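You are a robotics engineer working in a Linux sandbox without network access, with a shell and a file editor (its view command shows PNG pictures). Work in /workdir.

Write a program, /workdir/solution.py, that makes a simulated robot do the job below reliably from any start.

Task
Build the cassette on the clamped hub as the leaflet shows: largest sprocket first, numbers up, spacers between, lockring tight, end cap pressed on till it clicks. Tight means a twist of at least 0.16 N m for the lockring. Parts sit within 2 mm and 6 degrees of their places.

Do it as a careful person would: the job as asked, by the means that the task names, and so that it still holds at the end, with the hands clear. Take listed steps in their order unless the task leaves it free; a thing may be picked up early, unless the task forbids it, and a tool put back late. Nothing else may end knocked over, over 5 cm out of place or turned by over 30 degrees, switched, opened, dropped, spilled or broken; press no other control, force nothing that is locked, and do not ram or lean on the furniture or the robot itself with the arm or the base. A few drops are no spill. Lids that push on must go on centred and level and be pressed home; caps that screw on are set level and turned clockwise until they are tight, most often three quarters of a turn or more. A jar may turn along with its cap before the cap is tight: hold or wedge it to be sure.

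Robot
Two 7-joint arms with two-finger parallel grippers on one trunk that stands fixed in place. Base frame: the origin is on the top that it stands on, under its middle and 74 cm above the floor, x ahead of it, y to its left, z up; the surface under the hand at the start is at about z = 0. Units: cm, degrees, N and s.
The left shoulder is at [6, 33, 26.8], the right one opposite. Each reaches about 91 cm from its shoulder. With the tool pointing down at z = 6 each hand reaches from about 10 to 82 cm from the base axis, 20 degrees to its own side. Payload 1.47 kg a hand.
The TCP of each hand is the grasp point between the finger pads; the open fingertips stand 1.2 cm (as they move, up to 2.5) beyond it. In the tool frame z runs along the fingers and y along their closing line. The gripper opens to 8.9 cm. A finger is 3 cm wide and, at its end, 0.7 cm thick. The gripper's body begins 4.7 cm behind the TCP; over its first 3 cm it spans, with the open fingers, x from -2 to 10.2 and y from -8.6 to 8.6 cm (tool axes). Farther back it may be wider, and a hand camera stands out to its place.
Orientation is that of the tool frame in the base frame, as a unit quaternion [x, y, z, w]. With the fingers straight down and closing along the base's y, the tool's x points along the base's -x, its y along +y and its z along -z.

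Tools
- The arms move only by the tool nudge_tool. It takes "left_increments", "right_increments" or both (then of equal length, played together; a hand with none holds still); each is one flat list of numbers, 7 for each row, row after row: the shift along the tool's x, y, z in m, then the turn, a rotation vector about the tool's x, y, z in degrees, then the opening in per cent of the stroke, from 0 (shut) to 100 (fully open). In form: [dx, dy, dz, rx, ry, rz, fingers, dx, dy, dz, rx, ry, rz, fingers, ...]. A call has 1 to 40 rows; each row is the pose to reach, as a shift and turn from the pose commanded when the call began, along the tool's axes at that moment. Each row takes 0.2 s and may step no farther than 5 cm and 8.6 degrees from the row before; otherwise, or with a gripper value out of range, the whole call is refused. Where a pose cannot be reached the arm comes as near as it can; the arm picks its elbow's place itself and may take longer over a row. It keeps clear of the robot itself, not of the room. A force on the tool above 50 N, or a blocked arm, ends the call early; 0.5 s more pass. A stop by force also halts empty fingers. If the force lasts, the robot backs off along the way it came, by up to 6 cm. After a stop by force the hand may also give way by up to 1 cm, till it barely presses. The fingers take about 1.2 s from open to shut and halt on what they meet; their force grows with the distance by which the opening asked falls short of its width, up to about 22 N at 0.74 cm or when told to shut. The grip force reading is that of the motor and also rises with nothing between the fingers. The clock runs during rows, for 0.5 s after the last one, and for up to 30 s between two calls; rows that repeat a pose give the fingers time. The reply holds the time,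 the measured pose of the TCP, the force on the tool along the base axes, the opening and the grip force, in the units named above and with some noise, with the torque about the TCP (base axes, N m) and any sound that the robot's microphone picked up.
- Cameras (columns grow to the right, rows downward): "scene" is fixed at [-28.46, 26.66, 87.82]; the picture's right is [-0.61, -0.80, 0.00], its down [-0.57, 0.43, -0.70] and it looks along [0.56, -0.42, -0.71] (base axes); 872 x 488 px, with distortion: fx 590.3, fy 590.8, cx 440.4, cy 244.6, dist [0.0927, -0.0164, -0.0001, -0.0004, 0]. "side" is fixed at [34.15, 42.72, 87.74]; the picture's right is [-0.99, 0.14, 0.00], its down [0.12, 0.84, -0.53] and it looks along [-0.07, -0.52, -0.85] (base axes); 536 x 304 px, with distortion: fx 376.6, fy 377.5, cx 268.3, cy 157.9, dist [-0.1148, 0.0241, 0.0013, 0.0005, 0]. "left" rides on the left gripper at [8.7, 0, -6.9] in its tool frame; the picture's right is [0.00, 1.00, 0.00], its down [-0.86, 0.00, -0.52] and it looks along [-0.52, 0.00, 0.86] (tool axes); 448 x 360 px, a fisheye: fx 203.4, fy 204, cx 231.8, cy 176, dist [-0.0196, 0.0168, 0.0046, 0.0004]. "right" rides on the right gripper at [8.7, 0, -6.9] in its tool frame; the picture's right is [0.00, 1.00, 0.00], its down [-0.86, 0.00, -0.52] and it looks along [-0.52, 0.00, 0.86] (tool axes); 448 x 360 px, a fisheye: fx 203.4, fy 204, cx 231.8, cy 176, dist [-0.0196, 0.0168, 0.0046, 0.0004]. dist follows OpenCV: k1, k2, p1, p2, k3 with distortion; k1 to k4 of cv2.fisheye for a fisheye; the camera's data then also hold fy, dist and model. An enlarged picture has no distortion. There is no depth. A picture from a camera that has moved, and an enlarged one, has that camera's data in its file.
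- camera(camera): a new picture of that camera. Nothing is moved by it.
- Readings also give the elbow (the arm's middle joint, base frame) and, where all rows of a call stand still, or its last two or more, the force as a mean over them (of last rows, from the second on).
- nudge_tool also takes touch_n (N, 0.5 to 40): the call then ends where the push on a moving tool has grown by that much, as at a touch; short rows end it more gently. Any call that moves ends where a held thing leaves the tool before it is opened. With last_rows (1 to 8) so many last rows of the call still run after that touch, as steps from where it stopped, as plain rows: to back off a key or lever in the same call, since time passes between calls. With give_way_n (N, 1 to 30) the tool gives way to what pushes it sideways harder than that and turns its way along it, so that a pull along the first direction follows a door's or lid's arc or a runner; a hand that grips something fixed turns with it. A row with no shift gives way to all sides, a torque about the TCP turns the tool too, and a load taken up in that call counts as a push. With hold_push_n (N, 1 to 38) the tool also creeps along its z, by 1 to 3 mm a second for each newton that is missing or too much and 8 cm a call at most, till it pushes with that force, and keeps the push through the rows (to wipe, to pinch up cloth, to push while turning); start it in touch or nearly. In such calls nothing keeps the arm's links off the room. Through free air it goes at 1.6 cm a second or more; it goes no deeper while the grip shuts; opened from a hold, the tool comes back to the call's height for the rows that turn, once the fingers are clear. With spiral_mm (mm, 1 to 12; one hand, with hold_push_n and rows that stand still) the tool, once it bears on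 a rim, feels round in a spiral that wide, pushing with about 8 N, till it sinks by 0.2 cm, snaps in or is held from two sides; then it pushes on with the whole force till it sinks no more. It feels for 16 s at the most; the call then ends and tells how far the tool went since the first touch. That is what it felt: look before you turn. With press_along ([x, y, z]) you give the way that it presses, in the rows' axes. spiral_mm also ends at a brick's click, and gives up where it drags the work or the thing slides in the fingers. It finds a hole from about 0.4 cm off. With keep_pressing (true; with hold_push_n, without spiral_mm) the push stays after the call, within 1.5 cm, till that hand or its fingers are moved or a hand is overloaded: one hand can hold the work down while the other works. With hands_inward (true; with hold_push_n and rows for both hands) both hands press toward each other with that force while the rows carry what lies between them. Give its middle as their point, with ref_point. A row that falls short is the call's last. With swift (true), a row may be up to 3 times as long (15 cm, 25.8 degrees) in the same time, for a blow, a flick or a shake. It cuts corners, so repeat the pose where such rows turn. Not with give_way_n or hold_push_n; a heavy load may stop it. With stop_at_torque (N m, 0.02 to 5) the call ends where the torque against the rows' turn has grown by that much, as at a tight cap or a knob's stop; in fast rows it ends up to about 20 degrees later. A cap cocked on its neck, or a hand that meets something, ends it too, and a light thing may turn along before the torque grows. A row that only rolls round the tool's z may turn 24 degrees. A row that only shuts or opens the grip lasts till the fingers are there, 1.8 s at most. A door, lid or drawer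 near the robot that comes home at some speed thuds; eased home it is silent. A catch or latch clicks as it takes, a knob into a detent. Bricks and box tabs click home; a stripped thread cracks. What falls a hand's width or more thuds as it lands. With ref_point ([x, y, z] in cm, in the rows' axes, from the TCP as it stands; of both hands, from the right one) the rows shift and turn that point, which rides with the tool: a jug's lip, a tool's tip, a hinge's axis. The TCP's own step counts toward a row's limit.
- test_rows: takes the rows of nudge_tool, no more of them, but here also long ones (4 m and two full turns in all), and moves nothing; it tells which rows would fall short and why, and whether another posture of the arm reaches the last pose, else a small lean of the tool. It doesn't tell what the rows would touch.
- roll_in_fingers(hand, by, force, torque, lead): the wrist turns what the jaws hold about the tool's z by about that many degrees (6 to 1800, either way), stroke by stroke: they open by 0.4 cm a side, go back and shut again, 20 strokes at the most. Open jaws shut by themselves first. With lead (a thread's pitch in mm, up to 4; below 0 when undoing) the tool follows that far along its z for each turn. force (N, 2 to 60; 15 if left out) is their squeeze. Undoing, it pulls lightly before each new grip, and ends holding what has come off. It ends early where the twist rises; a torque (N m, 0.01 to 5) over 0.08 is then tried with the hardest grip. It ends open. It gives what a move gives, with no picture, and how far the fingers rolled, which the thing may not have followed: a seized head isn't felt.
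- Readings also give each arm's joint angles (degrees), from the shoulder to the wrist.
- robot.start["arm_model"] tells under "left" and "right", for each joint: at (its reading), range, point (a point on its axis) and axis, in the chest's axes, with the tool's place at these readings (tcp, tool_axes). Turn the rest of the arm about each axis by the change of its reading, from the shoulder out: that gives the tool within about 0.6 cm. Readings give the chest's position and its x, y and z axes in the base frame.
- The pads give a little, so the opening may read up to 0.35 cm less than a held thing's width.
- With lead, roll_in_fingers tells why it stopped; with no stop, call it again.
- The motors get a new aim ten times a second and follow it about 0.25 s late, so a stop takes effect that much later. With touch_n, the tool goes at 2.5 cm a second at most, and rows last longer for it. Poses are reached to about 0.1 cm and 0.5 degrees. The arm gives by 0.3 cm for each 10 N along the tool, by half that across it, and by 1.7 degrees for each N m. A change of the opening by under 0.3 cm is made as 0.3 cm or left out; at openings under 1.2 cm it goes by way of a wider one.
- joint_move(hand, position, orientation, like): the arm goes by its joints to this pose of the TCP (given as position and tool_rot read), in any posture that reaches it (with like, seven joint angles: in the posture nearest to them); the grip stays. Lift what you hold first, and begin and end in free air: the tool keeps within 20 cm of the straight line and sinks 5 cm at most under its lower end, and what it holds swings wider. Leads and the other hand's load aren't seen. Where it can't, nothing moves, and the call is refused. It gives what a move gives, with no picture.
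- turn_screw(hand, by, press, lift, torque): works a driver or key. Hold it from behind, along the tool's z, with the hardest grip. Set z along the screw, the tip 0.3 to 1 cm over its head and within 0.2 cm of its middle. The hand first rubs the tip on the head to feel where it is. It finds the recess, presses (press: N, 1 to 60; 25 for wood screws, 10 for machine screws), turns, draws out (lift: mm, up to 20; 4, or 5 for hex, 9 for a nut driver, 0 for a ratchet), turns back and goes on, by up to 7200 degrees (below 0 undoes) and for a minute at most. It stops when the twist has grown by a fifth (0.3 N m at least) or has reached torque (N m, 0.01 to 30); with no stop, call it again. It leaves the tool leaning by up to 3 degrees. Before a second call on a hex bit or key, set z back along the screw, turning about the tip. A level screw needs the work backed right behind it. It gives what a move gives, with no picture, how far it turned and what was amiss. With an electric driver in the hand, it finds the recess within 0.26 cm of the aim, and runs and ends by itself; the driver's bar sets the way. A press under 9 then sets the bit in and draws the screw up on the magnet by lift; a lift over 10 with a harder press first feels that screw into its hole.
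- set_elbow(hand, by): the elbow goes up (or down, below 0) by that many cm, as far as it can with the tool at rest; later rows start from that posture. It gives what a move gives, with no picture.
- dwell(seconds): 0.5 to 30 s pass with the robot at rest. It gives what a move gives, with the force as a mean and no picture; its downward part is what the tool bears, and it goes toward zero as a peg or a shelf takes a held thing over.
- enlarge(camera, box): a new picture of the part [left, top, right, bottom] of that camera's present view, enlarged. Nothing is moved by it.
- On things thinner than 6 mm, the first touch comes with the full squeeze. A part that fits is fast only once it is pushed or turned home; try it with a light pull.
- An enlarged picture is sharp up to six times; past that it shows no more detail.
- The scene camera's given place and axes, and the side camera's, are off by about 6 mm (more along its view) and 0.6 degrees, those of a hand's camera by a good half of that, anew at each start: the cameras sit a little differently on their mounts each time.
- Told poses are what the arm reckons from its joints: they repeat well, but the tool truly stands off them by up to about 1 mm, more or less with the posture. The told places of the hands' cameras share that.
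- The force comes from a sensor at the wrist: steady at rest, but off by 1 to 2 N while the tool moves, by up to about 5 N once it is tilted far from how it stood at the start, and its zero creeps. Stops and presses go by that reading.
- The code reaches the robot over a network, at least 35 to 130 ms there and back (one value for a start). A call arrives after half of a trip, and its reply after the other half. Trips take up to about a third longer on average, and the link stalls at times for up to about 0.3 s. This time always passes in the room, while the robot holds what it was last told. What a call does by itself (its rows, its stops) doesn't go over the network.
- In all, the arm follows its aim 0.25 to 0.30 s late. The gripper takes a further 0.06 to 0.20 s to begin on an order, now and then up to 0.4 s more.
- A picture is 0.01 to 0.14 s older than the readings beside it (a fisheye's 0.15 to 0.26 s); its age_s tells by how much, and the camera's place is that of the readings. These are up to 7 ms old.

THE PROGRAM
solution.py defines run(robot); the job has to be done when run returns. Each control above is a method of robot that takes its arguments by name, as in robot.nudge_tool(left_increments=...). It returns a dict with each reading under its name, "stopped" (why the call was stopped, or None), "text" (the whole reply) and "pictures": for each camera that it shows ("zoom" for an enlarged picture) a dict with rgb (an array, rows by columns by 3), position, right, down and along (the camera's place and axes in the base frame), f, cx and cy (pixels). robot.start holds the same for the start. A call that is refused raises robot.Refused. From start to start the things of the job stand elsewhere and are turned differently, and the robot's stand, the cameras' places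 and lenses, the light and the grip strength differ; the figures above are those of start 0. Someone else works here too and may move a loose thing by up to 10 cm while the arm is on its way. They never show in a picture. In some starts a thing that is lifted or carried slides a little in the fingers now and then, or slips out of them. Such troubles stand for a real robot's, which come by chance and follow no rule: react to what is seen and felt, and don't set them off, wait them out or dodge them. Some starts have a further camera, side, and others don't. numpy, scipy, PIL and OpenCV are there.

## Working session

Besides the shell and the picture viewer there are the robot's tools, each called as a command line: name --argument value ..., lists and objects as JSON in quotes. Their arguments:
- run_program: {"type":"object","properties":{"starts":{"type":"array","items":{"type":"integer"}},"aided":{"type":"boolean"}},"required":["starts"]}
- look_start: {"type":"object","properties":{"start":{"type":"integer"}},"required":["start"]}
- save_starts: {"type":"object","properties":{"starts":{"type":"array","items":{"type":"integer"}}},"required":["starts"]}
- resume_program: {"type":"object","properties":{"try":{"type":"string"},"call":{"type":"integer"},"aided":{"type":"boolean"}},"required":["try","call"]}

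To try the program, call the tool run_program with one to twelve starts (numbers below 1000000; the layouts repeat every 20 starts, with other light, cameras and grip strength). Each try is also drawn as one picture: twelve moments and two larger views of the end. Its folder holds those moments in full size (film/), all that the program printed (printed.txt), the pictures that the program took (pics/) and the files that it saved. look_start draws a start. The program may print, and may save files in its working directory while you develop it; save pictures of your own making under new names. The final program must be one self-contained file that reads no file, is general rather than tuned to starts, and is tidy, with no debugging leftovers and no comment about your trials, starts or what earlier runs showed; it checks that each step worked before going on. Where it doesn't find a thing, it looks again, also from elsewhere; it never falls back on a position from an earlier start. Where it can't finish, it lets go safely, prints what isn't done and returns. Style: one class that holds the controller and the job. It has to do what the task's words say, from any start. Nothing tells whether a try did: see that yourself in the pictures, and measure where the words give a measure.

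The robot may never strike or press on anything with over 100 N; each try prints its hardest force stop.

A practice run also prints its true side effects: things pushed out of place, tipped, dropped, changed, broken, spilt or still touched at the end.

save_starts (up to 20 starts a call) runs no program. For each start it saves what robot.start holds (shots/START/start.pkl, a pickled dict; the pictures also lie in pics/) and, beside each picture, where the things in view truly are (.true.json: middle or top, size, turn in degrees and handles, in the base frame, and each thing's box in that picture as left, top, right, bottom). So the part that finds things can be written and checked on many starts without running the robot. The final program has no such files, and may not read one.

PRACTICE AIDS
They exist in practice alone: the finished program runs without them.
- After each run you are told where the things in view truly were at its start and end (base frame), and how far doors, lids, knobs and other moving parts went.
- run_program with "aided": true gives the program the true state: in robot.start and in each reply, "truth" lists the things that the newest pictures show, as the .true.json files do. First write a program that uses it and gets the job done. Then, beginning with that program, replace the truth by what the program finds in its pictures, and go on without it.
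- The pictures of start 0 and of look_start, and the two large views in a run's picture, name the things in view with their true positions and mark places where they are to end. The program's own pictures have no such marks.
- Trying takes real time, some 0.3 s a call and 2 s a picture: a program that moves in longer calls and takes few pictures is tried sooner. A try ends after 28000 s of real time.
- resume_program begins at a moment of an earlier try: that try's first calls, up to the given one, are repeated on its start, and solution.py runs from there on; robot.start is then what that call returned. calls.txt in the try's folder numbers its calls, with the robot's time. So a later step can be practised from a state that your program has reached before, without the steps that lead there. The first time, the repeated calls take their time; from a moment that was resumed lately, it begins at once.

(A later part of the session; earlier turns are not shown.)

```bash
cd /workdir; cat src/p0_head.py src/p0b_parts.py src/p1_util.py src/p1b_shapes.py src/p2_init.py
```

```text
"""Builds a nine-speed cassette on a clamped hub.

Sprockets are pinched by their faces and fed onto the splines from the side while the other hand's camera watches
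from above. Spacers, lockring and end cap are taken by their rims and lined up with the carrying hand's own camera.
Lengths are in cm and angles in degrees; a pose is a pair (position, rotation matrix) in the base frame.
"""
from contextlib import suppress

import cv2
import numpy as np
from scipy.optimize import least_squares, linear_sum_assignment
from scipy.spatial.transform import Rotation

HANDS = ("left", "right")
OTHER = {"left": "right", "right": "left"}
UP, LEVEL, ORIGIN = np.array([0.0, 0.0, 1.0]), np.eye(3), np.zeros(3)
STROKE = 8.9

# The right arm with all joints at zero, from the foot of its column; the left arm is its mirror image.
FOOT = np.array([6.0, -33.0, 0.0])
JOINT_POINTS = [(0, 0, 26.8), (0, 0, 26.8), (0, 0, 56.1), (5.25, 0, 56.1), (-2.5, 0, 90.35), (-2.5, 0, 90.35),
                (-10.1, 0, 100.05)]
JOINT_AXES = [(0, 0, 1), (0, 1, 0)] * 3 + [(0, 0, 1)]
JOINT_RANGE = np.array([(-175, 175), (-116, 118), (-175, 175), (-3, 181), (-175, 175), (-95, 178), (-175, 175)], float)
ZERO_TCP = (-10.1, 0, 115.03)
ZERO_TOOL = np.diag([-1.0, -1.0, 1.0])
REST = np.array([-35, -40, 0, 115, 0, 105, 0], float)
CAMERA_PLACE = np.array([8.7, 0.0, -6.9])
CAMERA_AXES = np.array([[0, 1, 0], [-0.8555, 0, -0.5178], [-0.5178, 0, 0.8555]]).T

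# Balls that wrap the robot: (link, x, y, z, radius) for an arm, (x, y, z, radius) for a gripper and the mast.
ARM_BALLS = np.array([
    (1, 0, 0, 21, 5.3), (1, 0, -1, 27, 5.8),
    (2, 0, 8.5, 26.8, 5.6), (2, 0, 9, 33, 5.2), (2, 0, 6, 39.5, 5.2), (2, 0, 0.5, 42.5, 5.2), (3, 0, 0, 49, 4.9),
    (3, 5.25, 0.5, 56.1, 5.2), (4, 5.25, -8, 56.1, 5), (4, 1, -8.5, 61.5, 4.8), (4, -2.5, -6, 67, 4.8),
    (4, -2.5, -0.5, 69, 4.8), (5, -2.5, 0, 75, 4.4), (5, -2.5, -2, 81, 4.4), (5, -2.5, -7, 84.5, 4.2),
    (5, -2.5, -7, 90.35, 4.4), (6, -2.5, 0.5, 90.35, 4.5), (6, -10.1, 0, 89, 4.5), (6, -10.1, 0, 95, 4.3)])
GRIPPER_BALLS = np.array([(0, 0, -15.5, 4.3), (0, 0, -11.5, 4.4), (0, 2.2, -7.6, 3.3), (0, -2.2, -7.6, 3.3),
                          (9.1, 0, -8.2, 2.1), (5.5, 0, -10.5, 1.2), (-4.2, 0, -10, 2.7)])
COLUMNS = [(np.array([6.0, y, 8.5]), UP, 6.4, 8.5) for y in (33, -33)]
MAST_BALLS = np.array([(0, 0, 2, 4.8), (3.5, 0, 8.5, 3.2), (-1, 0, 8.5, 3.4), (-8, 0, 8.5, 3.4), (-18, 0, 74, 5),
                       (-19, 0, 82, 7), (-15, 0, 90, 9)] + [(1.24 - 0.26 * z, 0, z, 2.8) for z in range(13, 70, 4)])

# The plates in their order: teeth (0 for the spoke guard) and outer radius.
PLATES = [(0, 7.1)] + [(n, 0.635 / np.sin(np.pi / n) + 0.22) for n in (32, 28, 25, 22, 20, 18, 16, 14, 12)]
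PLATE_THICK, SPLINE_PITCH, FEED_TILT, FIRST_SMALL = 0.18, 40, 8, 6
RACK_HALF, RACK_TOP, SLOT_FLOOR, SLOT_PITCH = (11.55, 5.65), 2.0, 0.6, 4.83
SPACER_RADIUS, SPACER_BORE, SPACER_THICK, PEG_RADIUS, PEG_TOP = 2.1, 1.8, 0.255, 1.72, 2.85
FLANGE_RADIUS, FLANGE_TOP, SHOULDER_TOP, BODY_TOP, AXLE_TOP = 3.1, 10.3, 10.8, 14.6, 16.2

# Mixes of the logarithms of red, green and blue.
GREY = np.array([1, 1, 1], np.float32) / 3
BLUE = np.array([-1, 0, 1], np.float32)
RED = np.array([1, -0.5, -0.5], np.float32)
EITHER = np.array([GREY, BLUE])

def unit(v):
    return np.asarray(v, float) / np.linalg.norm(v, axis=-1, keepdims=True)


def heading(angle):
    """Level unit vectors at these angles from the base's x axis."""
    a = np.radians(angle)
    return np.stack([np.cos(a), np.sin(a), 0 * a], -1)


def turn(axis, angle):
    return Rotation.from_rotvec(np.asarray(axis, float) * angle, degrees=True).as_matrix()


def tool_frame(along, closing):
    """The tool's axes for fingers that point this way and close along that line."""
    return np.column_stack([np.cross(closing, along), closing, along])


def upright(bearing):
    """The tool's axes with the fingers straight down and the camera toward this bearing."""
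    return tool_frame(-UP, np.cross(heading(bearing), UP))


def bearing_of(v):
    return np.degrees(np.arctan2(v[1], v[0]))


def wrap(angle, period):
    return (angle + period / 2) % period - period / 2


def finger_reach(width):
    """How far the fingertips stand beyond the TCP at this opening."""
    return np.sqrt(30.25 - (width / 2 - 0.89) ** 2) - 2.99


def level(xy, z):
    return np.array([xy[0], xy[1], z], float)


def drum_gap(centres, radii, drums):
    """The least gap between each set of balls and cylinders given as (middle, axis, radius, half height)."""
    gap = np.full(len(centres), np.inf)
    for middle, axis, radius, half in drums:
        along = (centres - middle) @ axis
        across = np.sqrt(np.maximum(((centres - middle) ** 2).sum(2) - along ** 2, 0))
        away = np.hypot(np.maximum(np.abs(along) - half, 0), np.maximum(across - radius, 0))
        gap = np.minimum(gap, (away - radii).min(1))
    return gap


def seat(k):
    """The height of a plate's middle on the hub."""
    return SHOULDER_TOP + (k - 1) * (PLATE_THICK + SPACER_THICK) + PLATE_THICK / 2 if k else FLANGE_TOP + 0.125



def rim_width(k):
    """A sprocket's width between two flat fingers that each bear on two teeth."""
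    return 2 * PLATES[k][1] * np.cos(np.pi / PLATES[k][0])
def outline(points):
    """A closed line as short strokes. Each stroke has the darker side on its left, seen from above."""
    return np.stack([points, np.roll(points, -1, 0)], 1)


def circle(middle, radius, count=48):
    return outline(middle + radius * heading(np.arange(count) * 360 / count))


def sample(image, pixels):
    flat = np.asarray(pixels, np.float32).reshape(-1, 2)
    rows = -(-len(flat) // 4096)
    grid = np.resize(flat, (rows, 4096, 2)) if rows > 1 else flat[None]
    values = cv2.remap(image, grid, None, cv2.INTER_LINEAR, borderValue=(np.nan,) * 4)
    return values.reshape(-1, *image.shape[2:])[:len(flat)].reshape(pixels.shape[:-1] + image.shape[2:])


def bore_shape():
    """A sprocket's splined bore, with a notch along x."""
    corners = [(-20, 1.623), (-9.7, 1.648), (-9.4, 1.774), (-3, 1.752), (3, 1.752), (9.4, 1.774), (9.7, 1.648)]
    angles, radii = np.transpose([(a + k, r) for k in range(0, 360, SPLINE_PITCH) for a, r in corners])
    return outline(heading(angles) * radii[:, None])


def rim_shape(k):
    """The outer edge of a plate, with a gap between two teeth along y."""
    teeth, radius = PLATES[k]
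    if not teeth:
        return circle(np.zeros(3), radius, 120)
    steps, drops = (0, 0.2, 0.3, 0.41, 0.59, 0.7, 0.8), (0.58, 0.48, 0.3, 0.03, 0.03, 0.3, 0.48)
    angles = 90 + 360 * (np.arange(teeth)[:, None] + steps).ravel() / teeth
    return outline(heading(angles) * (radius - np.tile(drops, teeth))[:, None])


def polygon(corners, pieces):
    return outline(np.vstack([np.linspace(a, b, pieces, endpoint=False) for a, b in outline(np.asarray(corners))]))


def plate_shape(k):
    """All edges of a plate, each with the metal on its left."""
    teeth, radius = PLATES[k]
    if teeth:
        radii = np.array([2.31, radius - 1.2, radius - 1.17, radius - 1.2, 2.31])[:, None]
        holes = [bore_shape()] + [polygon(radii * heading(a + np.array([-9.6, -9.6, 0, 9.6, 9.6])), 3)
                                  for a in range(0, 360, SPLINE_PITCH) if teeth >= 20]
    else:
        holes = [circle(np.zeros(3), 2.04)] + [circle(4.7 * heading(a), 0.45, 12) for a in range(0, 360, 30)]
    return np.vstack([rim_shape(k)] + [hole[:, ::-1] for hole in holes])


def flanks(shape, eye):
    """Which strokes of a level shape top a wall that faces the eye."""
    return (np.cross(shape[:, 1] - shape[:, 0], UP) * (eye - shape.mean(1))).sum(1) > 0


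def silhouette(shape, height, eye):
    """The outline of a body whose upper face is this shape."""
    return shape - flanks(shape, eye)[:, None, None] * UP * height


def plate_edges(k, eye):
    """The edges of a plate's near face, and those of its far face that show."""
    shape, toward = plate_shape(k), UP * np.sign(eye[2]) * PLATE_THICK / 2
    return np.vstack([shape + toward, shape[flanks(shape, eye)] - toward])


def spacer_edges(eye):
    """The outline of a loose spacer, whose edges are broken, about its middle."""
    top = UP * 0.1
    return silhouette(np.vstack([circle(top, SPACER_RADIUS), circle(top, SPACER_BORE)[:, ::-1]]), 0.2, eye)


def rack_shape(x, y, yaw):
    corners = np.array([(1, -1, 0), (1, 1, 0), (-1, 1, 0), (-1, -1, 0)]) * (*RACK_HALF, 0)
    return polygon(corners, 16) @ turn(UP, yaw).T + [x, y, RACK_TOP]


def grid(half, step):
    ticks = np.arange(-half, half + step / 2, step)
    return np.stack([*np.meshgrid(ticks, ticks, indexing="ij"), np.zeros((len(ticks),) * 2)], -1)


class Trouble(RuntimeError):
    """A step did not work, but may when it is tried again."""


class CassetteBuilder:
    def __init__(self, robot):
        self.robot = robot
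        self.reading = robot.start
        self.rng = np.random.default_rng(1)
        self.aim = {hand: self.pose(hand) for hand in HANDS}
        self.opening = {hand: STROKE for hand in HANDS}
        self.load = {hand: np.zeros((0, 4)) for hand in HANDS}
        self.mount = {hand: np.zeros(6) for hand in HANDS}
        self.hub = None
        self.axis = {}
        self.phase = 0.0
        self.racked = {}
        self.stacked = {}
        self.boxes = self.room(np.array([26.0, 0, 0]), clutter=17)

    def log(self, *items):  #DBG
        print(f"[{self.reading['t']:.0f}]", *[np.round(i, 2).tolist() if isinstance(i, (np.ndarray, float, np.floating)) else i for i in items], file=open("log.txt", "a"))  #DBG

    @staticmethod
    def room(hub, clutter=3.0):
        """Boxes round the bench top, the leaflets that lean behind the hub, the wall and the kits to both sides."""
        lean, square = turn([0, 1, 0], 33), np.eye(3)
        return [(hub + [0, 0, -40], square, np.array([150, 150, 40])),
                (hub + [10, 0, 0], square, np.array([26, 150, clutter])),
                (hub + [14, 0, 0] + lean @ [10, 0, 15], lean, np.array([10, 150, 15])),
                (hub + [41, 0, 50], square, np.array([8, 150, 60])),
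                (hub + [3, -49, 0], square, np.array([10, 14, 11])),
                (hub + [3, 50, 0], square, np.array([10, 14, 8]))]

    def drums(self):
        """Cylinders round the hub, its stack and the racked plates: (middle, axis, radius, half height)."""
        drums = [(middle, face, PLATES[k][1], 0.1) for k, (middle, face) in self.racked.items()]
        if self.hub is not None:
            drums += [(level(self.hub, 8.0), UP, 1.8, 8.0), (level(self.hub, 5.5), UP, 7.1 if self.stacked else 3.3, 5.5)]
            drums += [(level(self.hub, 12.0), UP, 4.5, 0.8)] * (len(self.stacked) > 6)
        return drums
```

```bash
cd /workdir; cat src/p3_arm.py src/p4_move.py src/p5_pic.py
```

```text
    # ------------------------------------------------------------------ arm model and planning

    @staticmethod
    def mirrored(hand, points):
        return (np.asarray(points, float) + FOOT) * [1, -1 if hand == "left" else 1, 1]

    def chain(self, hand, q):
        """Rotation and shift of every link, and the joints' axes at zero, for a batch of postures."""
        points = self.mirrored(hand, JOINT_POINTS)
        axes = np.array(JOINT_AXES, float) * [1, 1, -1 if hand == "left" else 1]
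        cross = np.cross(np.eye(3), axes[:, None])
        a = np.radians(np.atleast_2d(q))[..., None, None]
        own = np.eye(3) + np.sin(a) * cross + (1 - np.cos(a)) * (cross @ cross)
        own_shift = points[..., None] - own @ points[..., None]
        rot, shift = np.tile(np.eye(3), (len(a), 8, 1, 1)), np.zeros((len(a), 8, 3))
        for j in range(7):
            shift[:, j + 1] = shift[:, j] + (rot[:, j] @ own_shift[:, j])[..., 0]
            rot[:, j + 1] = rot[:, j] @ own[:, j]
        return rot, shift, points, axes

    def forward(self, hand, q):
        rot, shift, _, _ = self.chain(hand, q)
        return rot[:, 7] @ self.mirrored(hand, ZERO_TCP) + shift[:, 7], rot[:, 7] @ ZERO_TOOL

    def inverse(self, hand, p, axes, q, steps):
        """Damped least squares from a batch of postures; gives the postures and which of them reach their pose."""
        for _ in range(steps):
            rot, shift, points, hinges = self.chain(hand, q)
            tcp = rot[:, 7] @ self.mirrored(hand, ZERO_TCP) + shift[:, 7]
            twist = Rotation.from_matrix(axes @ ZERO_TOOL @ rot[:, 7].transpose(0, 2, 1)).as_rotvec()
            error = np.hstack([(p - tcp) / 30, twist])
            if np.abs(error).max() < 1e-5:
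                break
            hinge = (rot[:, :7] @ hinges[..., None])[..., 0]
            lever = tcp[:, None] - (rot[:, :7] @ points[..., None])[..., 0] - shift[:, :7]
            jac = np.concatenate([np.cross(hinge, lever) / 30, hinge], 2)
            dq = np.degrees(jac @ np.linalg.solve(jac.transpose(0, 2, 1) @ jac + 1e-3 * np.eye(6), error[..., None]))
            q = q + dq[..., 0] / np.maximum(1, np.abs(dq).max(1) / 30)
            q = np.clip(q, JOINT_RANGE[:, 0] + 4, JOINT_RANGE[:, 1] - 4)
        return q, np.abs(error).max(1) < 1e-3

    def balls(self, hand, q, width=None):
        """Centres, radii and links of the balls round an arm; link 8 stands for the fingers and their load."""
        width = self.opening[hand] if width is None else width
        half, tip = width / 2, finger_reach(width)
        knuckles = [(0, s * (3.9 + 0.72 * half), -4.3 - 0.5 * half, 1.5) for s in (1, -1)]
        fingers = [(0, s * (half + y), tip - z, 1.55) for s in (1, -1) for y, z in ((1, 4.3), (0.4, 1.4))]
        tool = np.vstack([GRIPPER_BALLS, knuckles, fingers, self.load[hand]])
        link = np.r_[ARM_BALLS[:, 0], [7] * (len(GRIPPER_BALLS) + 2), [8] * (4 + len(self.load[hand]))].astype(int)
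        centres = np.vstack([self.mirrored(hand, ARM_BALLS[:, 1:4]),
                             self.mirrored(hand, ZERO_TCP) + tool[:, :3] @ ZERO_TOOL])
        rot, shift, _, _ = self.chain(hand, q)
        moved = (rot[:, np.minimum(link, 7)] @ centres[..., None])[..., 0] + shift[:, np.minimum(link, 7)]
        return moved, np.r_[ARM_BALLS[:, 4], tool[:, 3]], link

    def clearance(self, hand, q, width=None, at_work=False, other=None):
        """The least gap round the arm in each posture. At work, the fingers may come close to the parts."""
        centres, radii, link = self.balls(hand, q, width)
        theirs, their_radii, _ = self.balls(OTHER[hand], self.joints(OTHER[hand]) if other is None else other)
        fixed = np.vstack([MAST_BALLS, np.c_[theirs[0], their_radii]])
        c, r = centres[:, link >= 2], radii[link >= 2]
        apart = (c ** 2).sum(2)[..., None] + (fixed[:, :3] ** 2).sum(1) - 2 * c @ fixed[:, :3].T
        gap = (np.sqrt(np.maximum(apart, 0)) - r[:, None] - fixed[:, 3]).min((1, 2))
        i, j = np.nonzero(np.minimum(link, 7) - link[:, None] >= 3)
        gap = np.minimum(gap, (np.linalg.norm(centres[:, i] - centres[:, j], axis=2) - radii[i] - radii[j]).min(1) - 1)
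        gap = np.minimum(gap, centres[:, link >= 7, 0].min(1) + 15)
        gap = np.minimum(gap, drum_gap(centres[:, link >= 3], radii[link >= 3], COLUMNS))
        if at_work:
            c, r = c[:, link[link >= 2] < 8], r[link[link >= 2] < 8]
        for middle, axes, half in self.boxes:
            out = np.abs((c - middle) @ axes) - half
            away = np.linalg.norm(np.maximum(out, 0), axis=2) + np.minimum(out.max(2), 0)
            gap = np.minimum(gap, (away - r).min(1))
        return np.minimum(gap, drum_gap(c, r, self.drums()))

    def stations(self, hand, tracks, seeds, width=None, other=None):
        """Postures from which the tool can follow the poses of a track: track, posture and cost of each."""
        index = np.repeat(np.arange(len(tracks)), seeds)
        q = self.rng.uniform([-120, -70, -120, 40, -170, 0, -170], [120, 90, 120, 170, 170, 150, 170], (len(index), 7))
        q[::seeds] = self.joints(hand)
        first, cost = q, np.zeros((len(index), 3))
        for k in range(len(tracks[0])):
            p, axes = (np.array([track[k][n] for track in tracks])[index] for n in (0, 1))
            new, fine = self.inverse(hand, p, axes, q, 10 if k else 40)
            first = first if k else new
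            swing = np.abs(new - q).max(1) * (k > 0)
            fine &= swing < 50
            index, first, q, cost, swing = index[fine], first[fine], new[fine], cost[fine], swing[fine]
            if not len(q):
                break
            gap = self.clearance(hand, q, width, k > 0, other)
            room = np.minimum(q - JOINT_RANGE[:, 0], JOINT_RANGE[:, 1] - q).min(1)
            cost = np.maximum(cost, np.c_[60 * (3 - gap), 10 * (20 - room), 5 * (swing - 20)])
            index, first, q, cost = (a[(gap > 0.3) & (room > (6 if k else 13))] for a in (index, first, q, cost))
            if not len(q):
                break
        return index, first, cost.sum(1)

    @staticmethod
    def between(q0, q1, step=3):
        return q0 + np.linspace(0, 1, int(np.abs(q1 - q0).max() / step) + 2)[:, None] * (q1 - q0)

    def route(self, hand, start, goal, margin):
        """Postures that lead from start to goal on straight joint paths, found by growing two random trees."""
        need = np.minimum(margin, self.clearance(hand, [start, goal]) - 0.2)

        def free(a, b):
            for step in (12, 3):
                q = self.between(a, b, step)
                near = [n + np.abs(q - end).max(1) / 15 for n, end in zip(need, (start, goal))]
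                if (self.clearance(hand, q) < np.minimum(margin, np.minimum(*near))).any():
                    return False
            return True

        def samples(count, spread):
            q = start + self.rng.uniform(0, 1, (count, 1)) * (goal - start) + self.rng.normal(0, 1, (count, 7)) * spread
            return np.clip(q, JOINT_RANGE[:, 0] + 18, JOINT_RANGE[:, 1] - 18)

        if free(start, goal):
            return [goal]
        vias = samples(400, self.rng.uniform(6, 40, (400, 1)))
        vias = vias[self.clearance(hand, vias) > margin]
        for via in vias[np.argsort(np.linalg.norm(vias - start, axis=1) + np.linalg.norm(vias - goal, axis=1))[:100]]:
            if free(start, via) and free(via, goal):
                return [via, goal]
        trees = [[[start]], [[goal]]]
        for n in range(1200):
            aim = samples(1, 25 + n / 20)[0]
            mine = min(trees[n % 2], key=lambda branch: np.linalg.norm(branch[-1] - aim))
            tip = mine[-1] + (aim - mine[-1]) * min(1, self.rng.uniform(8, 35) / np.abs(aim - mine[-1]).max())
            if not free(mine[-1], tip):
                continue
            trees[n % 2].append(mine + [tip])
            theirs = min(trees[1 - n % 2], key=lambda branch: np.linalg.norm(branch[-1] - tip))
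            if free(tip, theirs[-1]):
                path = (mine + [tip] + theirs[::-1])[::-1 if n % 2 else 1]
                short, i = [], 0
                while i < len(path) - 1:
                    i = next(j for j in range(len(path) - 1, i, -1) if j == i + 1 or free(path[i], path[j]))
                    short.append(path[i])
                return short
        return None

    def hops(self, hand, q0, q1):
        """Splits a straight joint path into pieces that joint_move follows as they are."""
        p = self.forward(hand, self.between(q0, q1))[0]
        straight = np.linspace(p[0], p[-1], len(p))
        if p[:, 2].min() > min(p[0, 2], p[-1, 2]) - 3.5 and np.linalg.norm(p - straight, axis=1).max() < 16:
            return [q1]
        return self.hops(hand, q0, (q0 + q1) / 2) + self.hops(hand, (q0 + q1) / 2, q1)

    # ------------------------------------------------------------------ motion

    def joints(self, hand):
        return np.array(self.reading[hand + "_joint angles"], float)

    def pose(self, hand):
        return (np.array(self.reading[hand + "_position"], float),
                Rotation.from_quat(self.reading[hand + "_tool_rot"]).as_matrix())

    def width(self, hand):
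        return self.reading[hand + "_gripper_width"]

    def hop(self, hand, q):
        """One straight move of the joints, made only if its way is free; tells whether the arm got to that posture."""
        gaps = self.clearance(hand, self.between(self.joints(hand), q))
        if gaps.min() < min(0.2, gaps[0] - 0.3):
            self.log('hop not free', gaps.min())  #DBG
            return False
        p, axes = (a[0] for a in self.forward(hand, q))
        try:
            self.reading = self.robot.joint_move(hand=hand, position=p.tolist(), like=q.tolist(),
                                                 orientation=Rotation.from_matrix(axes).as_quat().tolist())
        except self.robot.Refused as e:
            self.log('REFUSED', hand, q, str(e)[:200])  #DBG
            return False
        self.log('jm', hand, p, q, 'dq', np.abs(self.joints(hand) - q).max(), self.reading['stopped'])  #DBG
        if self.reading["stopped"]:
            self.aim[hand] = self.pose(hand)
            self.check_load(hand)
            raise RuntimeError(f"the {hand} arm met something on its way")
        self.aim[hand] = p, axes
        planned, real = self.balls(hand, [q, self.joints(hand)])[0]
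        return np.linalg.norm(planned - real, axis=1).max() < 4

    def check_load(self, hand):
        pass

    def travel(self, hand, goal):
        """Takes the arm to a posture through free air; tells whether it got there."""
        for margin in (3.5, 2.5, 3.0, 2.0, 1.5):
            way = [self.joints(hand)] + (self.route(hand, self.joints(hand), goal, margin) or [])
            if len(way) > 1 and all(self.hop(hand, q) for a, b in zip(way, way[1:]) for q in self.hops(hand, a, b)):
                return True
        return False

    def go(self, hand, tracks, extra=0.0):
        """Takes the arm to the start of the track that suits it best, and tells which track that is."""
        for seeds, bound in ((20, 250), (3000 // len(tracks), np.inf)):
            index, first, cost = self.stations(hand, tracks, min(seeds, 300))
            cost = np.where(cost < bound, cost + np.broadcast_to(extra, len(tracks))[index], np.inf)
            cost += 0.5 * np.linalg.norm(first - self.joints(hand), axis=1)
            for _ in range(5):
                if not np.isfinite(cost).any():
                    break
                best = np.argmin(cost)
                track = tracks[index[best]]
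                if self.travel(hand, first[best]) and self.can_follow(hand, track):
                    self.glide(hand, track[:1], rest=0)
                    return index[best]
                self.log('station fails', hand, first[best], cost[best])  #DBG
                cost[np.abs(first - first[best]).max(1) < 25] = np.inf
        raise Trouble(f"the {hand} arm cannot get to its work")

    def costs(self, hand, tracks, width, seeds=12):
        """How awkward each track is for an arm while the other one is parked."""
        costs = np.full(len(tracks), np.inf)
        index, _, cost = self.stations(hand, tracks, seeds, width, REST)
        np.minimum.at(costs, index, cost)
        return costs

    def send(self, tracks, opening, extra):
        """Sends the better placed hand to one of the tracks, with extra costs by hand; gives the hand and the track."""
        for seeds in (12, 60):
            costs = {hand: (self.costs(hand, tracks, opening, seeds) + extra[hand]).min() for hand in HANDS}
            if min(costs.values()) < 300:
                break
        self.log('send', {h: round(min(v, 9999)) for h, v in costs.items()})  #DBG
        for hand in sorted(HANDS, key=costs.get):
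            self.park(OTHER[hand])
            self.grip(hand, opening)
            with suppress(Trouble):
                return hand, self.go(hand, tracks, extra[hand])
        raise Trouble("neither arm can get to its work")

    def park(self, hand):
        goal = np.r_[REST[:6], np.clip(self.joints(hand)[6], -120, 120)]
        if np.abs(self.joints(hand) - goal)[:6].max() > 8 and not self.travel(hand, goal):
            raise Trouble(f"the {hand} arm finds no free way back")

    def rows(self, hand, poses):
        p0, axes0 = self.aim[hand]
        rows = [np.r_[(p - p0) @ axes0 / 100, Rotation.from_matrix(axes0.T @ axes).as_rotvec(degrees=True),
                      np.clip(100 * self.opening[hand] / STROKE, 0, 100)] for p, axes in poses]
        return {hand + "_increments": np.ravel(rows).tolist()}

    def can_follow(self, hand, poses):
        return len(poses) < 2 or "short" not in self.robot.test_rows(**self.rows(hand, poses))["text"]

    def glide(self, hand, poses, opening=None, step=3.5, spin=7.0, rest=1, **options):
        """Moves the tool straight through these poses; tells whether it got to the last one."""
        if opening is not None:
            self.opening[hand] = opening
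        way = [self.aim[hand]]
        for p, axes in poses:
            last_p, last_axes = way[-1]
            twist = Rotation.from_matrix(axes @ last_axes.T).as_rotvec(degrees=True)
            count = int(max(1, np.ceil(np.linalg.norm(p - last_p) / step), np.ceil(np.linalg.norm(twist) / spin)))
            way += [(last_p + (p - last_p) * t, turn(twist, t) @ last_axes) for t in np.arange(1, count + 1) / count]
        way = way[1:] + way[-1:] * rest
        for n in range(0, len(way), 40):
            self.reading = self.robot.nudge_tool(**self.rows(hand, way[n:n + 40]), **options)
            self.log('glide', hand, way[-1][0], 'err', self.pose(hand)[0] - way[-1][0], np.degrees(Rotation.from_matrix(self.pose(hand)[1] @ way[-1][1].T).magnitude()), 'w', self.width(hand), 'F', self.reading[hand + '_ft_force'], (self.reading['stopped'] or '')[:70], [l for l in self.reading['text'].split('\n') if 'reach' in l or 'sound' in l or 'heard' in l])  #DBG
            if self.reading["stopped"] or "out of reach" in self.reading["text"] or "hold_push_n" in options:
                self.aim[hand] = self.pose(hand)
                return False
            self.aim[hand] = way[n:n + 40][-1]
        return True

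    def shift(self, hand, by, **options):
        p, axes = self.aim[hand]
        return self.glide(hand, [(p + by, axes)], **options)

    def grip(self, hand, opening):
        self.shift(hand, np.zeros(3), opening=opening, rest=0)

    # ------------------------------------------------------------------ pictures

    @staticmethod
    def camera_pose(eye, target, bearing):
        """The tool pose that puts a hand's camera at eye, aimed at target, with the fingers toward this bearing."""
        along = unit(target - eye)
        right = unit(np.cross(heading(bearing), along))
        axes = np.column_stack([right, np.cross(along, right), along]) @ CAMERA_AXES.T
        return eye - axes @ CAMERA_PLACE, axes

    def look(self, hand, eye, target, bearings=range(0, 360, 20)):
        """Brings a hand's camera to eye, aimed at target; gives the bearing that it took."""
        bearings = list(bearings)
        return bearings[self.go(hand, [[self.camera_pose(eye, target, b)] for b in bearings])]

    def snap(self, hand, target, radius):
        """An enlarged picture of everything within this radius of the target."""
        lens = self.robot.start["pictures"][hand]
        p, axes = self.pose(hand)
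        local = ((target - p) @ axes - CAMERA_PLACE) @ CAMERA_AXES
        off_axis = np.arctan2(np.hypot(*local[:2]), local[2])
        half = np.clip(lens["f"] * np.arctan(radius / np.linalg.norm(local)), 37, 150)
        middle = [lens["cx"], lens["cy"]] + lens["f"] * off_axis * unit(local[:2] + 1e-9)
        middle = np.clip(middle, half, np.array(lens["rgb"].shape[1::-1]) - half - 1)
        box = [int(v) for v in np.r_[middle - half, middle + half]]
        return self.develop(hand, self.robot.enlarge(camera=hand, box=box)["pictures"]["zoom"])

    @staticmethod
    def develop(hand, shot):
        rgb = cv2.GaussianBlur(np.asarray(shot["rgb"], np.float32), (0, 0), 0.7)
        axes = Rotation.from_matrix(np.column_stack([shot["right"], shot["down"], shot["along"]])).as_matrix()
        return {"hand": hand, "tone": np.log(rgb + 10), "place": np.array(shot["position"], float), "axes": axes,
                "f": shot["f"], "centre": np.array([shot["cx"], shot["cy"]], float)}

    def camera(self, picture, mount=None):
        """The place and axes of a picture's camera, with the error of its mount taken out."""
        mount = self.mount[picture["hand"]] if mount is None else mount
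        return picture["place"] + picture["axes"] @ mount[:3], picture["axes"] @ turn(mount[3:], 1)

    def project(self, picture, points, mount=None):
        place, axes = self.camera(picture, mount)
        local = (points - place) @ axes
        return local[..., :2] / np.maximum(local[..., 2:], 0.1) * picture["f"] + picture["centre"]

    def on_level(self, picture, pixel, z):
        """Where the sight line through a pixel meets the level z."""
        place, axes = self.camera(picture)
        ray = axes @ np.r_[(pixel - picture["centre"]) / picture["f"], 1]
        return place + ray * (z - place[2]) / ray[2]
```

```bash
cd /workdir; cat src/p6_fit.py src/p7_find.py src/p8_survey.py
```

```text
    def plan_view(self, picture, middle, half, step):
        """The picture redrawn on the level through middle: the base-frame points of its cells and their tones."""
        points = middle + grid(half, step)
        return points, sample(picture["tone"], self.project(picture, points))

    @staticmethod
    def peaks(points, score, floor, apart):
        """The best-scoring points above floor, best first and no two of them nearer than apart."""
        score, found = np.nan_to_num(score, nan=-np.inf), []
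        while score.max() > floor and len(found) < 20:
            found.append(points.reshape(-1, 3)[score.argmax()])
            score = np.where(np.linalg.norm(points - found[-1], axis=-1) < apart, -np.inf, score)
        return found

    def strokes(self, picture, shape):
        """The middles of a shape's strokes in a picture and the unit vectors across them, toward the lighter side."""
        ends = self.project(picture, shape)
        run = unit(ends[..., 1, :] - ends[..., 0, :] + 1e-9)
        return ends.mean(-2), np.stack([-run[..., 1], run[..., 0]], -1)

    @staticmethod
    def contrast(picture, ahead, behind, mix):
        """The step in tone between two sets of pixels: signed for one mix, and by size for a pair of mixes."""
        step = np.nan_to_num(sample(picture["tone"], ahead) - sample(picture["tone"], behind)) @ np.transpose(mix)
        return step if np.ndim(mix) == 1 else np.linalg.norm(step, axis=-1)

    def support(self, picture, shapes, mix, blur=1.0):
        """How well the picture's edges back each of these shapes, from 0 to 1."""
        middles, across = self.strokes(picture, shapes)
        step = self.contrast(picture, middles + blur * across, middles - blur * across, mix)
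        return np.tanh(step / 0.25).mean(-1)

    def fit(self, picture, model, guess, mix, reach=4.0, faint=0.06):
        """Draws a model, a function from numbers to strokes, onto the nearest edges within reach pixels.

        Gives the numbers and the share of the strokes that lie on an edge.
        """
        values = np.array(guess, float)
        for span in (reach, reach * 0.6, 2.0, 1.5, 1.5):
            middles, across = self.strokes(picture, model(values))
            offsets = np.arange(-span - 0.5, span + 0.6, 0.25)
            line = middles[:, None] + offsets[:, None] * across[:, None]
            step = self.contrast(picture, line + 0.75 * across[:, None], line - 0.75 * across[:, None], mix)
            crest = (step[:, 1:-1] >= step[:, :-2]) & (step[:, 1:-1] > step[:, 2:])
            worth = crest * np.clip(step[:, 1:-1], 0, None) * np.exp(-0.5 * (offsets[1:-1] / span) ** 2)
            best, each = worth.argmax(1) + 1, np.arange(len(step))
            before, top, after = (step[each, best + k] for k in (-1, 0, 1))
            miss = offsets[best] + np.clip(0.125 * (after - before) / np.maximum(2 * top - before - after, 1e-6), -1, 1)
            seen = (worth.max(1) > 0) & (top > faint)
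            jac = np.stack([((self.strokes(picture, model(values + 0.01 * e))[0] - middles) * across).sum(1) / 0.01
                            for e in np.eye(len(values))], 1)
            change = np.zeros(len(values))
            for scale in (span, span / 2, span / 4, 0.4):
                weight = seen * np.clip(top, 0, 0.3) / (1 + ((miss - jac @ change) / scale) ** 2) ** 2
                normal = jac.T @ (jac * weight[:, None])
                change = np.linalg.solve(normal + 1e-3 * np.diag((jac ** 2).sum(0) + 1e-3), jac.T @ (weight * miss))
            values += change
        return values, float(np.mean(seen & (np.abs(miss - jac @ change) < 0.8)))

    def eye(self, picture, middle, axes=LEVEL):
        """Where a picture's camera stands, in the axes of a body."""
        return (self.camera(picture)[0] - middle) @ axes

    def locate(self, picture, shape, middle, axes, mix, half, swing=0, free=(0, 1, 2), reach=(8, 4)):
        """Finds a rigid shape within half cm and swing degrees of a pose: its middle, its axes and how well it fits.

        free lists what may change: 0 to 2 are shifts along the body's axes and 3 to 5 turns about them.
        """
        chosen = np.eye(6)[list(free)]

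        def model(v):
            change = v @ chosen
            return (shape @ turn(change[3:], 5).T + change[:3]) @ axes.T + middle

        pixel = np.linalg.norm(self.eye(picture, middle)) / picture["f"]
        step = max(1.5 * pixel, half / 12)
        spots = grid(half, step).reshape(-1, 3)
        twists = np.linspace(-swing, swing, int(swing) + 1) / 5
        sparse = slice(None, None, len(shape) // 200 + 1)
        scores = [self.support(picture, model(twist * chosen[:, 5])[sparse] + (spots @ axes.T)[:, None, None], mix,
                               step / pixel) for twist in twists]
        n, spot = np.unravel_index(np.argmax(scores), np.shape(scores))
        values = chosen @ np.r_[spots[spot], 0, 0, twists[n]]
        for span in reach:
            values, share = self.fit(picture, model, values, mix, span)
        change = values @ chosen
        return middle + axes @ change[:3], axes @ turn(change[3:], 5), share
    # ------------------------------------------------------------------ finding things

    def ring_model(self, picture, top):
        """A spacer on its peg."""
        rim = silhouette(circle(top, SPACER_RADIUS), 0.2, self.camera(picture)[0])
        return np.vstack([rim, circle(top, PEG_RADIUS)[:, ::-1]])

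    def pegged_spacers(self, picture, around, half):
        """The top middles of the spacers that a picture shows on their pegs."""
        step = 0.15
        points, tone = self.plan_view(picture, level(around, PEG_TOP), half + 3, step)
        grey = np.nan_to_num(tone @ GREY, nan=float(np.nanmean(tone)))
        apart = np.hypot(*np.mgrid[-17:18, -17:18]) * step
        pattern = -np.exp(-0.5 * ((apart - (SPACER_RADIUS + PEG_RADIUS) / 2) / 0.2) ** 2)
        score = cv2.matchTemplate(grey, pattern.astype(np.float32), cv2.TM_CCOEFF_NORMED)
        found = []
        for guess in self.peaks(points[17:-17, 17:-17], score, 0.5, 3.5):
            xy, share = self.fit(picture, lambda v: self.ring_model(picture, level(v, PEG_TOP)), guess[:2], GREY, 2.5)
            if share > 0.6:
                found.append(level(xy, PEG_TOP))
        return found

    def hub_model(self, picture, xy, rise=0.0, flange=True):
        """The circles of the hub as seen from above; rise lifts them, to allow for the camera's height."""
        rings = [(0.855, 14.8, -1), (0.593, 16.1, 1), (0.5, AXLE_TOP, -1)] + [(FLANGE_RADIUS, FLANGE_TOP, -1)] * flange
        return np.vstack([circle(level(xy, z + rise), radius)[:, ::way] for radius, z, way in rings])

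    def bare_hub(self, picture, guess, half):
        """The hub's axis and how much nearer it looks than it should, in a picture from above; None if not there."""
        spots = level(guess, 0) + grid(half, 0.1).reshape(-1, 3)
        flange = circle(UP * FLANGE_TOP, FLANGE_RADIUS)[:, ::-1]
        spot = spots[self.support(picture, flange + spots[:, None, None], GREY, 0.2 * picture["f"] / 24).argmax()]
        values, _ = self.fit(picture, lambda v: flange + v, spot, GREY, 10)
        values, share = self.fit(picture, lambda v: self.hub_model(picture, v, v[2]), values, GREY, 3)
        return values if share > 0.6 else None

    def spline_phase(self, picture, xy, rise):
        """The bearing of one of the hub's splines, from the bright spots that their ends make."""
        angles = np.arange(360)
        ring = np.array([1.565, 1.59])[:, None, None] * heading(angles) + level(xy, BODY_TOP + rise)
        tone = (sample(picture["tone"], self.project(picture, ring)) @ GREY).mean(0)
        return np.angle(tone @ np.exp(2j * np.pi * angles / SPLINE_PITCH), deg=True) * SPLINE_PITCH / 360

    def rack_guesses(self, pictures):
        """Places and yaws of the wooden boards that may be racks, nearest to the hub first."""
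        step = 0.3
        views = [self.plan_view(picture, level(self.hub, RACK_TOP), 51, step) for picture in pictures]
        blue = np.ma.masked_invalid([tone @ BLUE for _, tone in views])
        wood = np.clip((np.ma.median(blue, (1, 2))[:, None, None] - blue) / 0.25, 0, 1).mean(0).filled(0)
        yaws, scores = np.arange(-45, 46, 3), []
        for yaw in yaws:
            out = (np.abs(grid(14.4, step) @ turn(UP, yaw))[..., :2] - RACK_HALF).max(-1)
            inside, margin = out < 0, (out > 0.2) & (out < 1.2)
            scores.append(cv2.filter2D(wood.astype(np.float32), -1, inside / inside.sum() - margin / margin.sum()))
        points = np.dstack([views[0][0][..., :2], yaws[np.argmax(scores, 0)] / 1000])
        found = [p * [1, 1, 1000] for p in self.peaks(points, np.max(scores, 0), 0.35, 9)]
        return sorted(found, key=lambda p: np.linalg.norm(p[:2] - self.hub[:2]))

    def racked_model(self, picture, k, foot, yaw):
        """The edges that show of a plate that stands in a slot with its numbered face toward this yaw."""
        face = heading(yaw)
        middle = level(foot, SLOT_FLOOR + PLATES[k][1])
        shape = plate_shape(k) @ np.array([-UP, np.cross(UP, face), face]) + middle
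        sight = self.camera(picture)[0] - middle
        toward = face * np.sign(sight @ face) * PLATE_THICK / 2
        flank = np.cross(shape[:, 1] - shape[:, 0], face) @ sight > 0
        return np.vstack([shape + toward, shape[flank] - toward]), np.r_[shape, shape[flank]][:, :, 2].min(1) > RACK_TOP


    # ------------------------------------------------------------------ survey

    def calibrate(self, hand, wide):
        """Finds a camera's mount error and the hub's axis, from how hub and spacers look at two bearings."""
        self.park(OTHER[hand])
        close, bearings = [], range(0, 360, 20)
        for _ in range(2):
            bearing = self.look(hand, level(self.hub, 34), self.hub, bearings)
            bearings = range(bearing + 120, bearing + 241, 20)
            wide.append(self.snap(hand, self.hub, 30))
            picture = self.snap(hand, level(self.hub, 12), 4.5)
            seen = self.bare_hub(picture, self.hub, 1.5)
            if seen is None:
                raise RuntimeError("the hub does not show from above")
            close.append((picture, self.project(picture, self.hub_model(picture, seen, seen[2])[::12, 0])))
            self.phase = self.spline_phase(picture, seen, seen[2])
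        rings, sightings = [], []
        for picture in wide:
            for ring in self.pegged_spacers(picture, self.hub, 25):
                n = next((n for n, known in enumerate(rings) if np.linalg.norm(ring - known) < 2.5), len(rings))
                rings += [ring] * (n == len(rings))
                sightings.append((picture, n, self.project(picture, ring)))

        def misses(v):
            mount, axis, places = v[:6], v[6:8], v[8:].reshape(-1, 2)
            far = [(self.project(p, level(places[n], PEG_TOP), mount) - at) * 350 / p["f"] for p, n, at in sightings]
            near = [(self.project(p, self.hub_model(p, axis)[::12, 0], mount) - at) * 730 / p["f"] for p, at in close]
            return np.r_[np.ravel(far), np.ravel(near), mount[:3] / 0.5, mount[3:] / 0.4]

        guess = np.r_[np.zeros(6), self.hub[:2], np.reshape(rings, (-1, 3))[:, :2].ravel()]
        found = least_squares(misses, guess, loss="soft_l1").x
        self.mount[hand], self.axis[hand] = found[:6], level(found[6:8], 0)
        self.log('calib', hand, found[:8], self.phase)  #DBG
```

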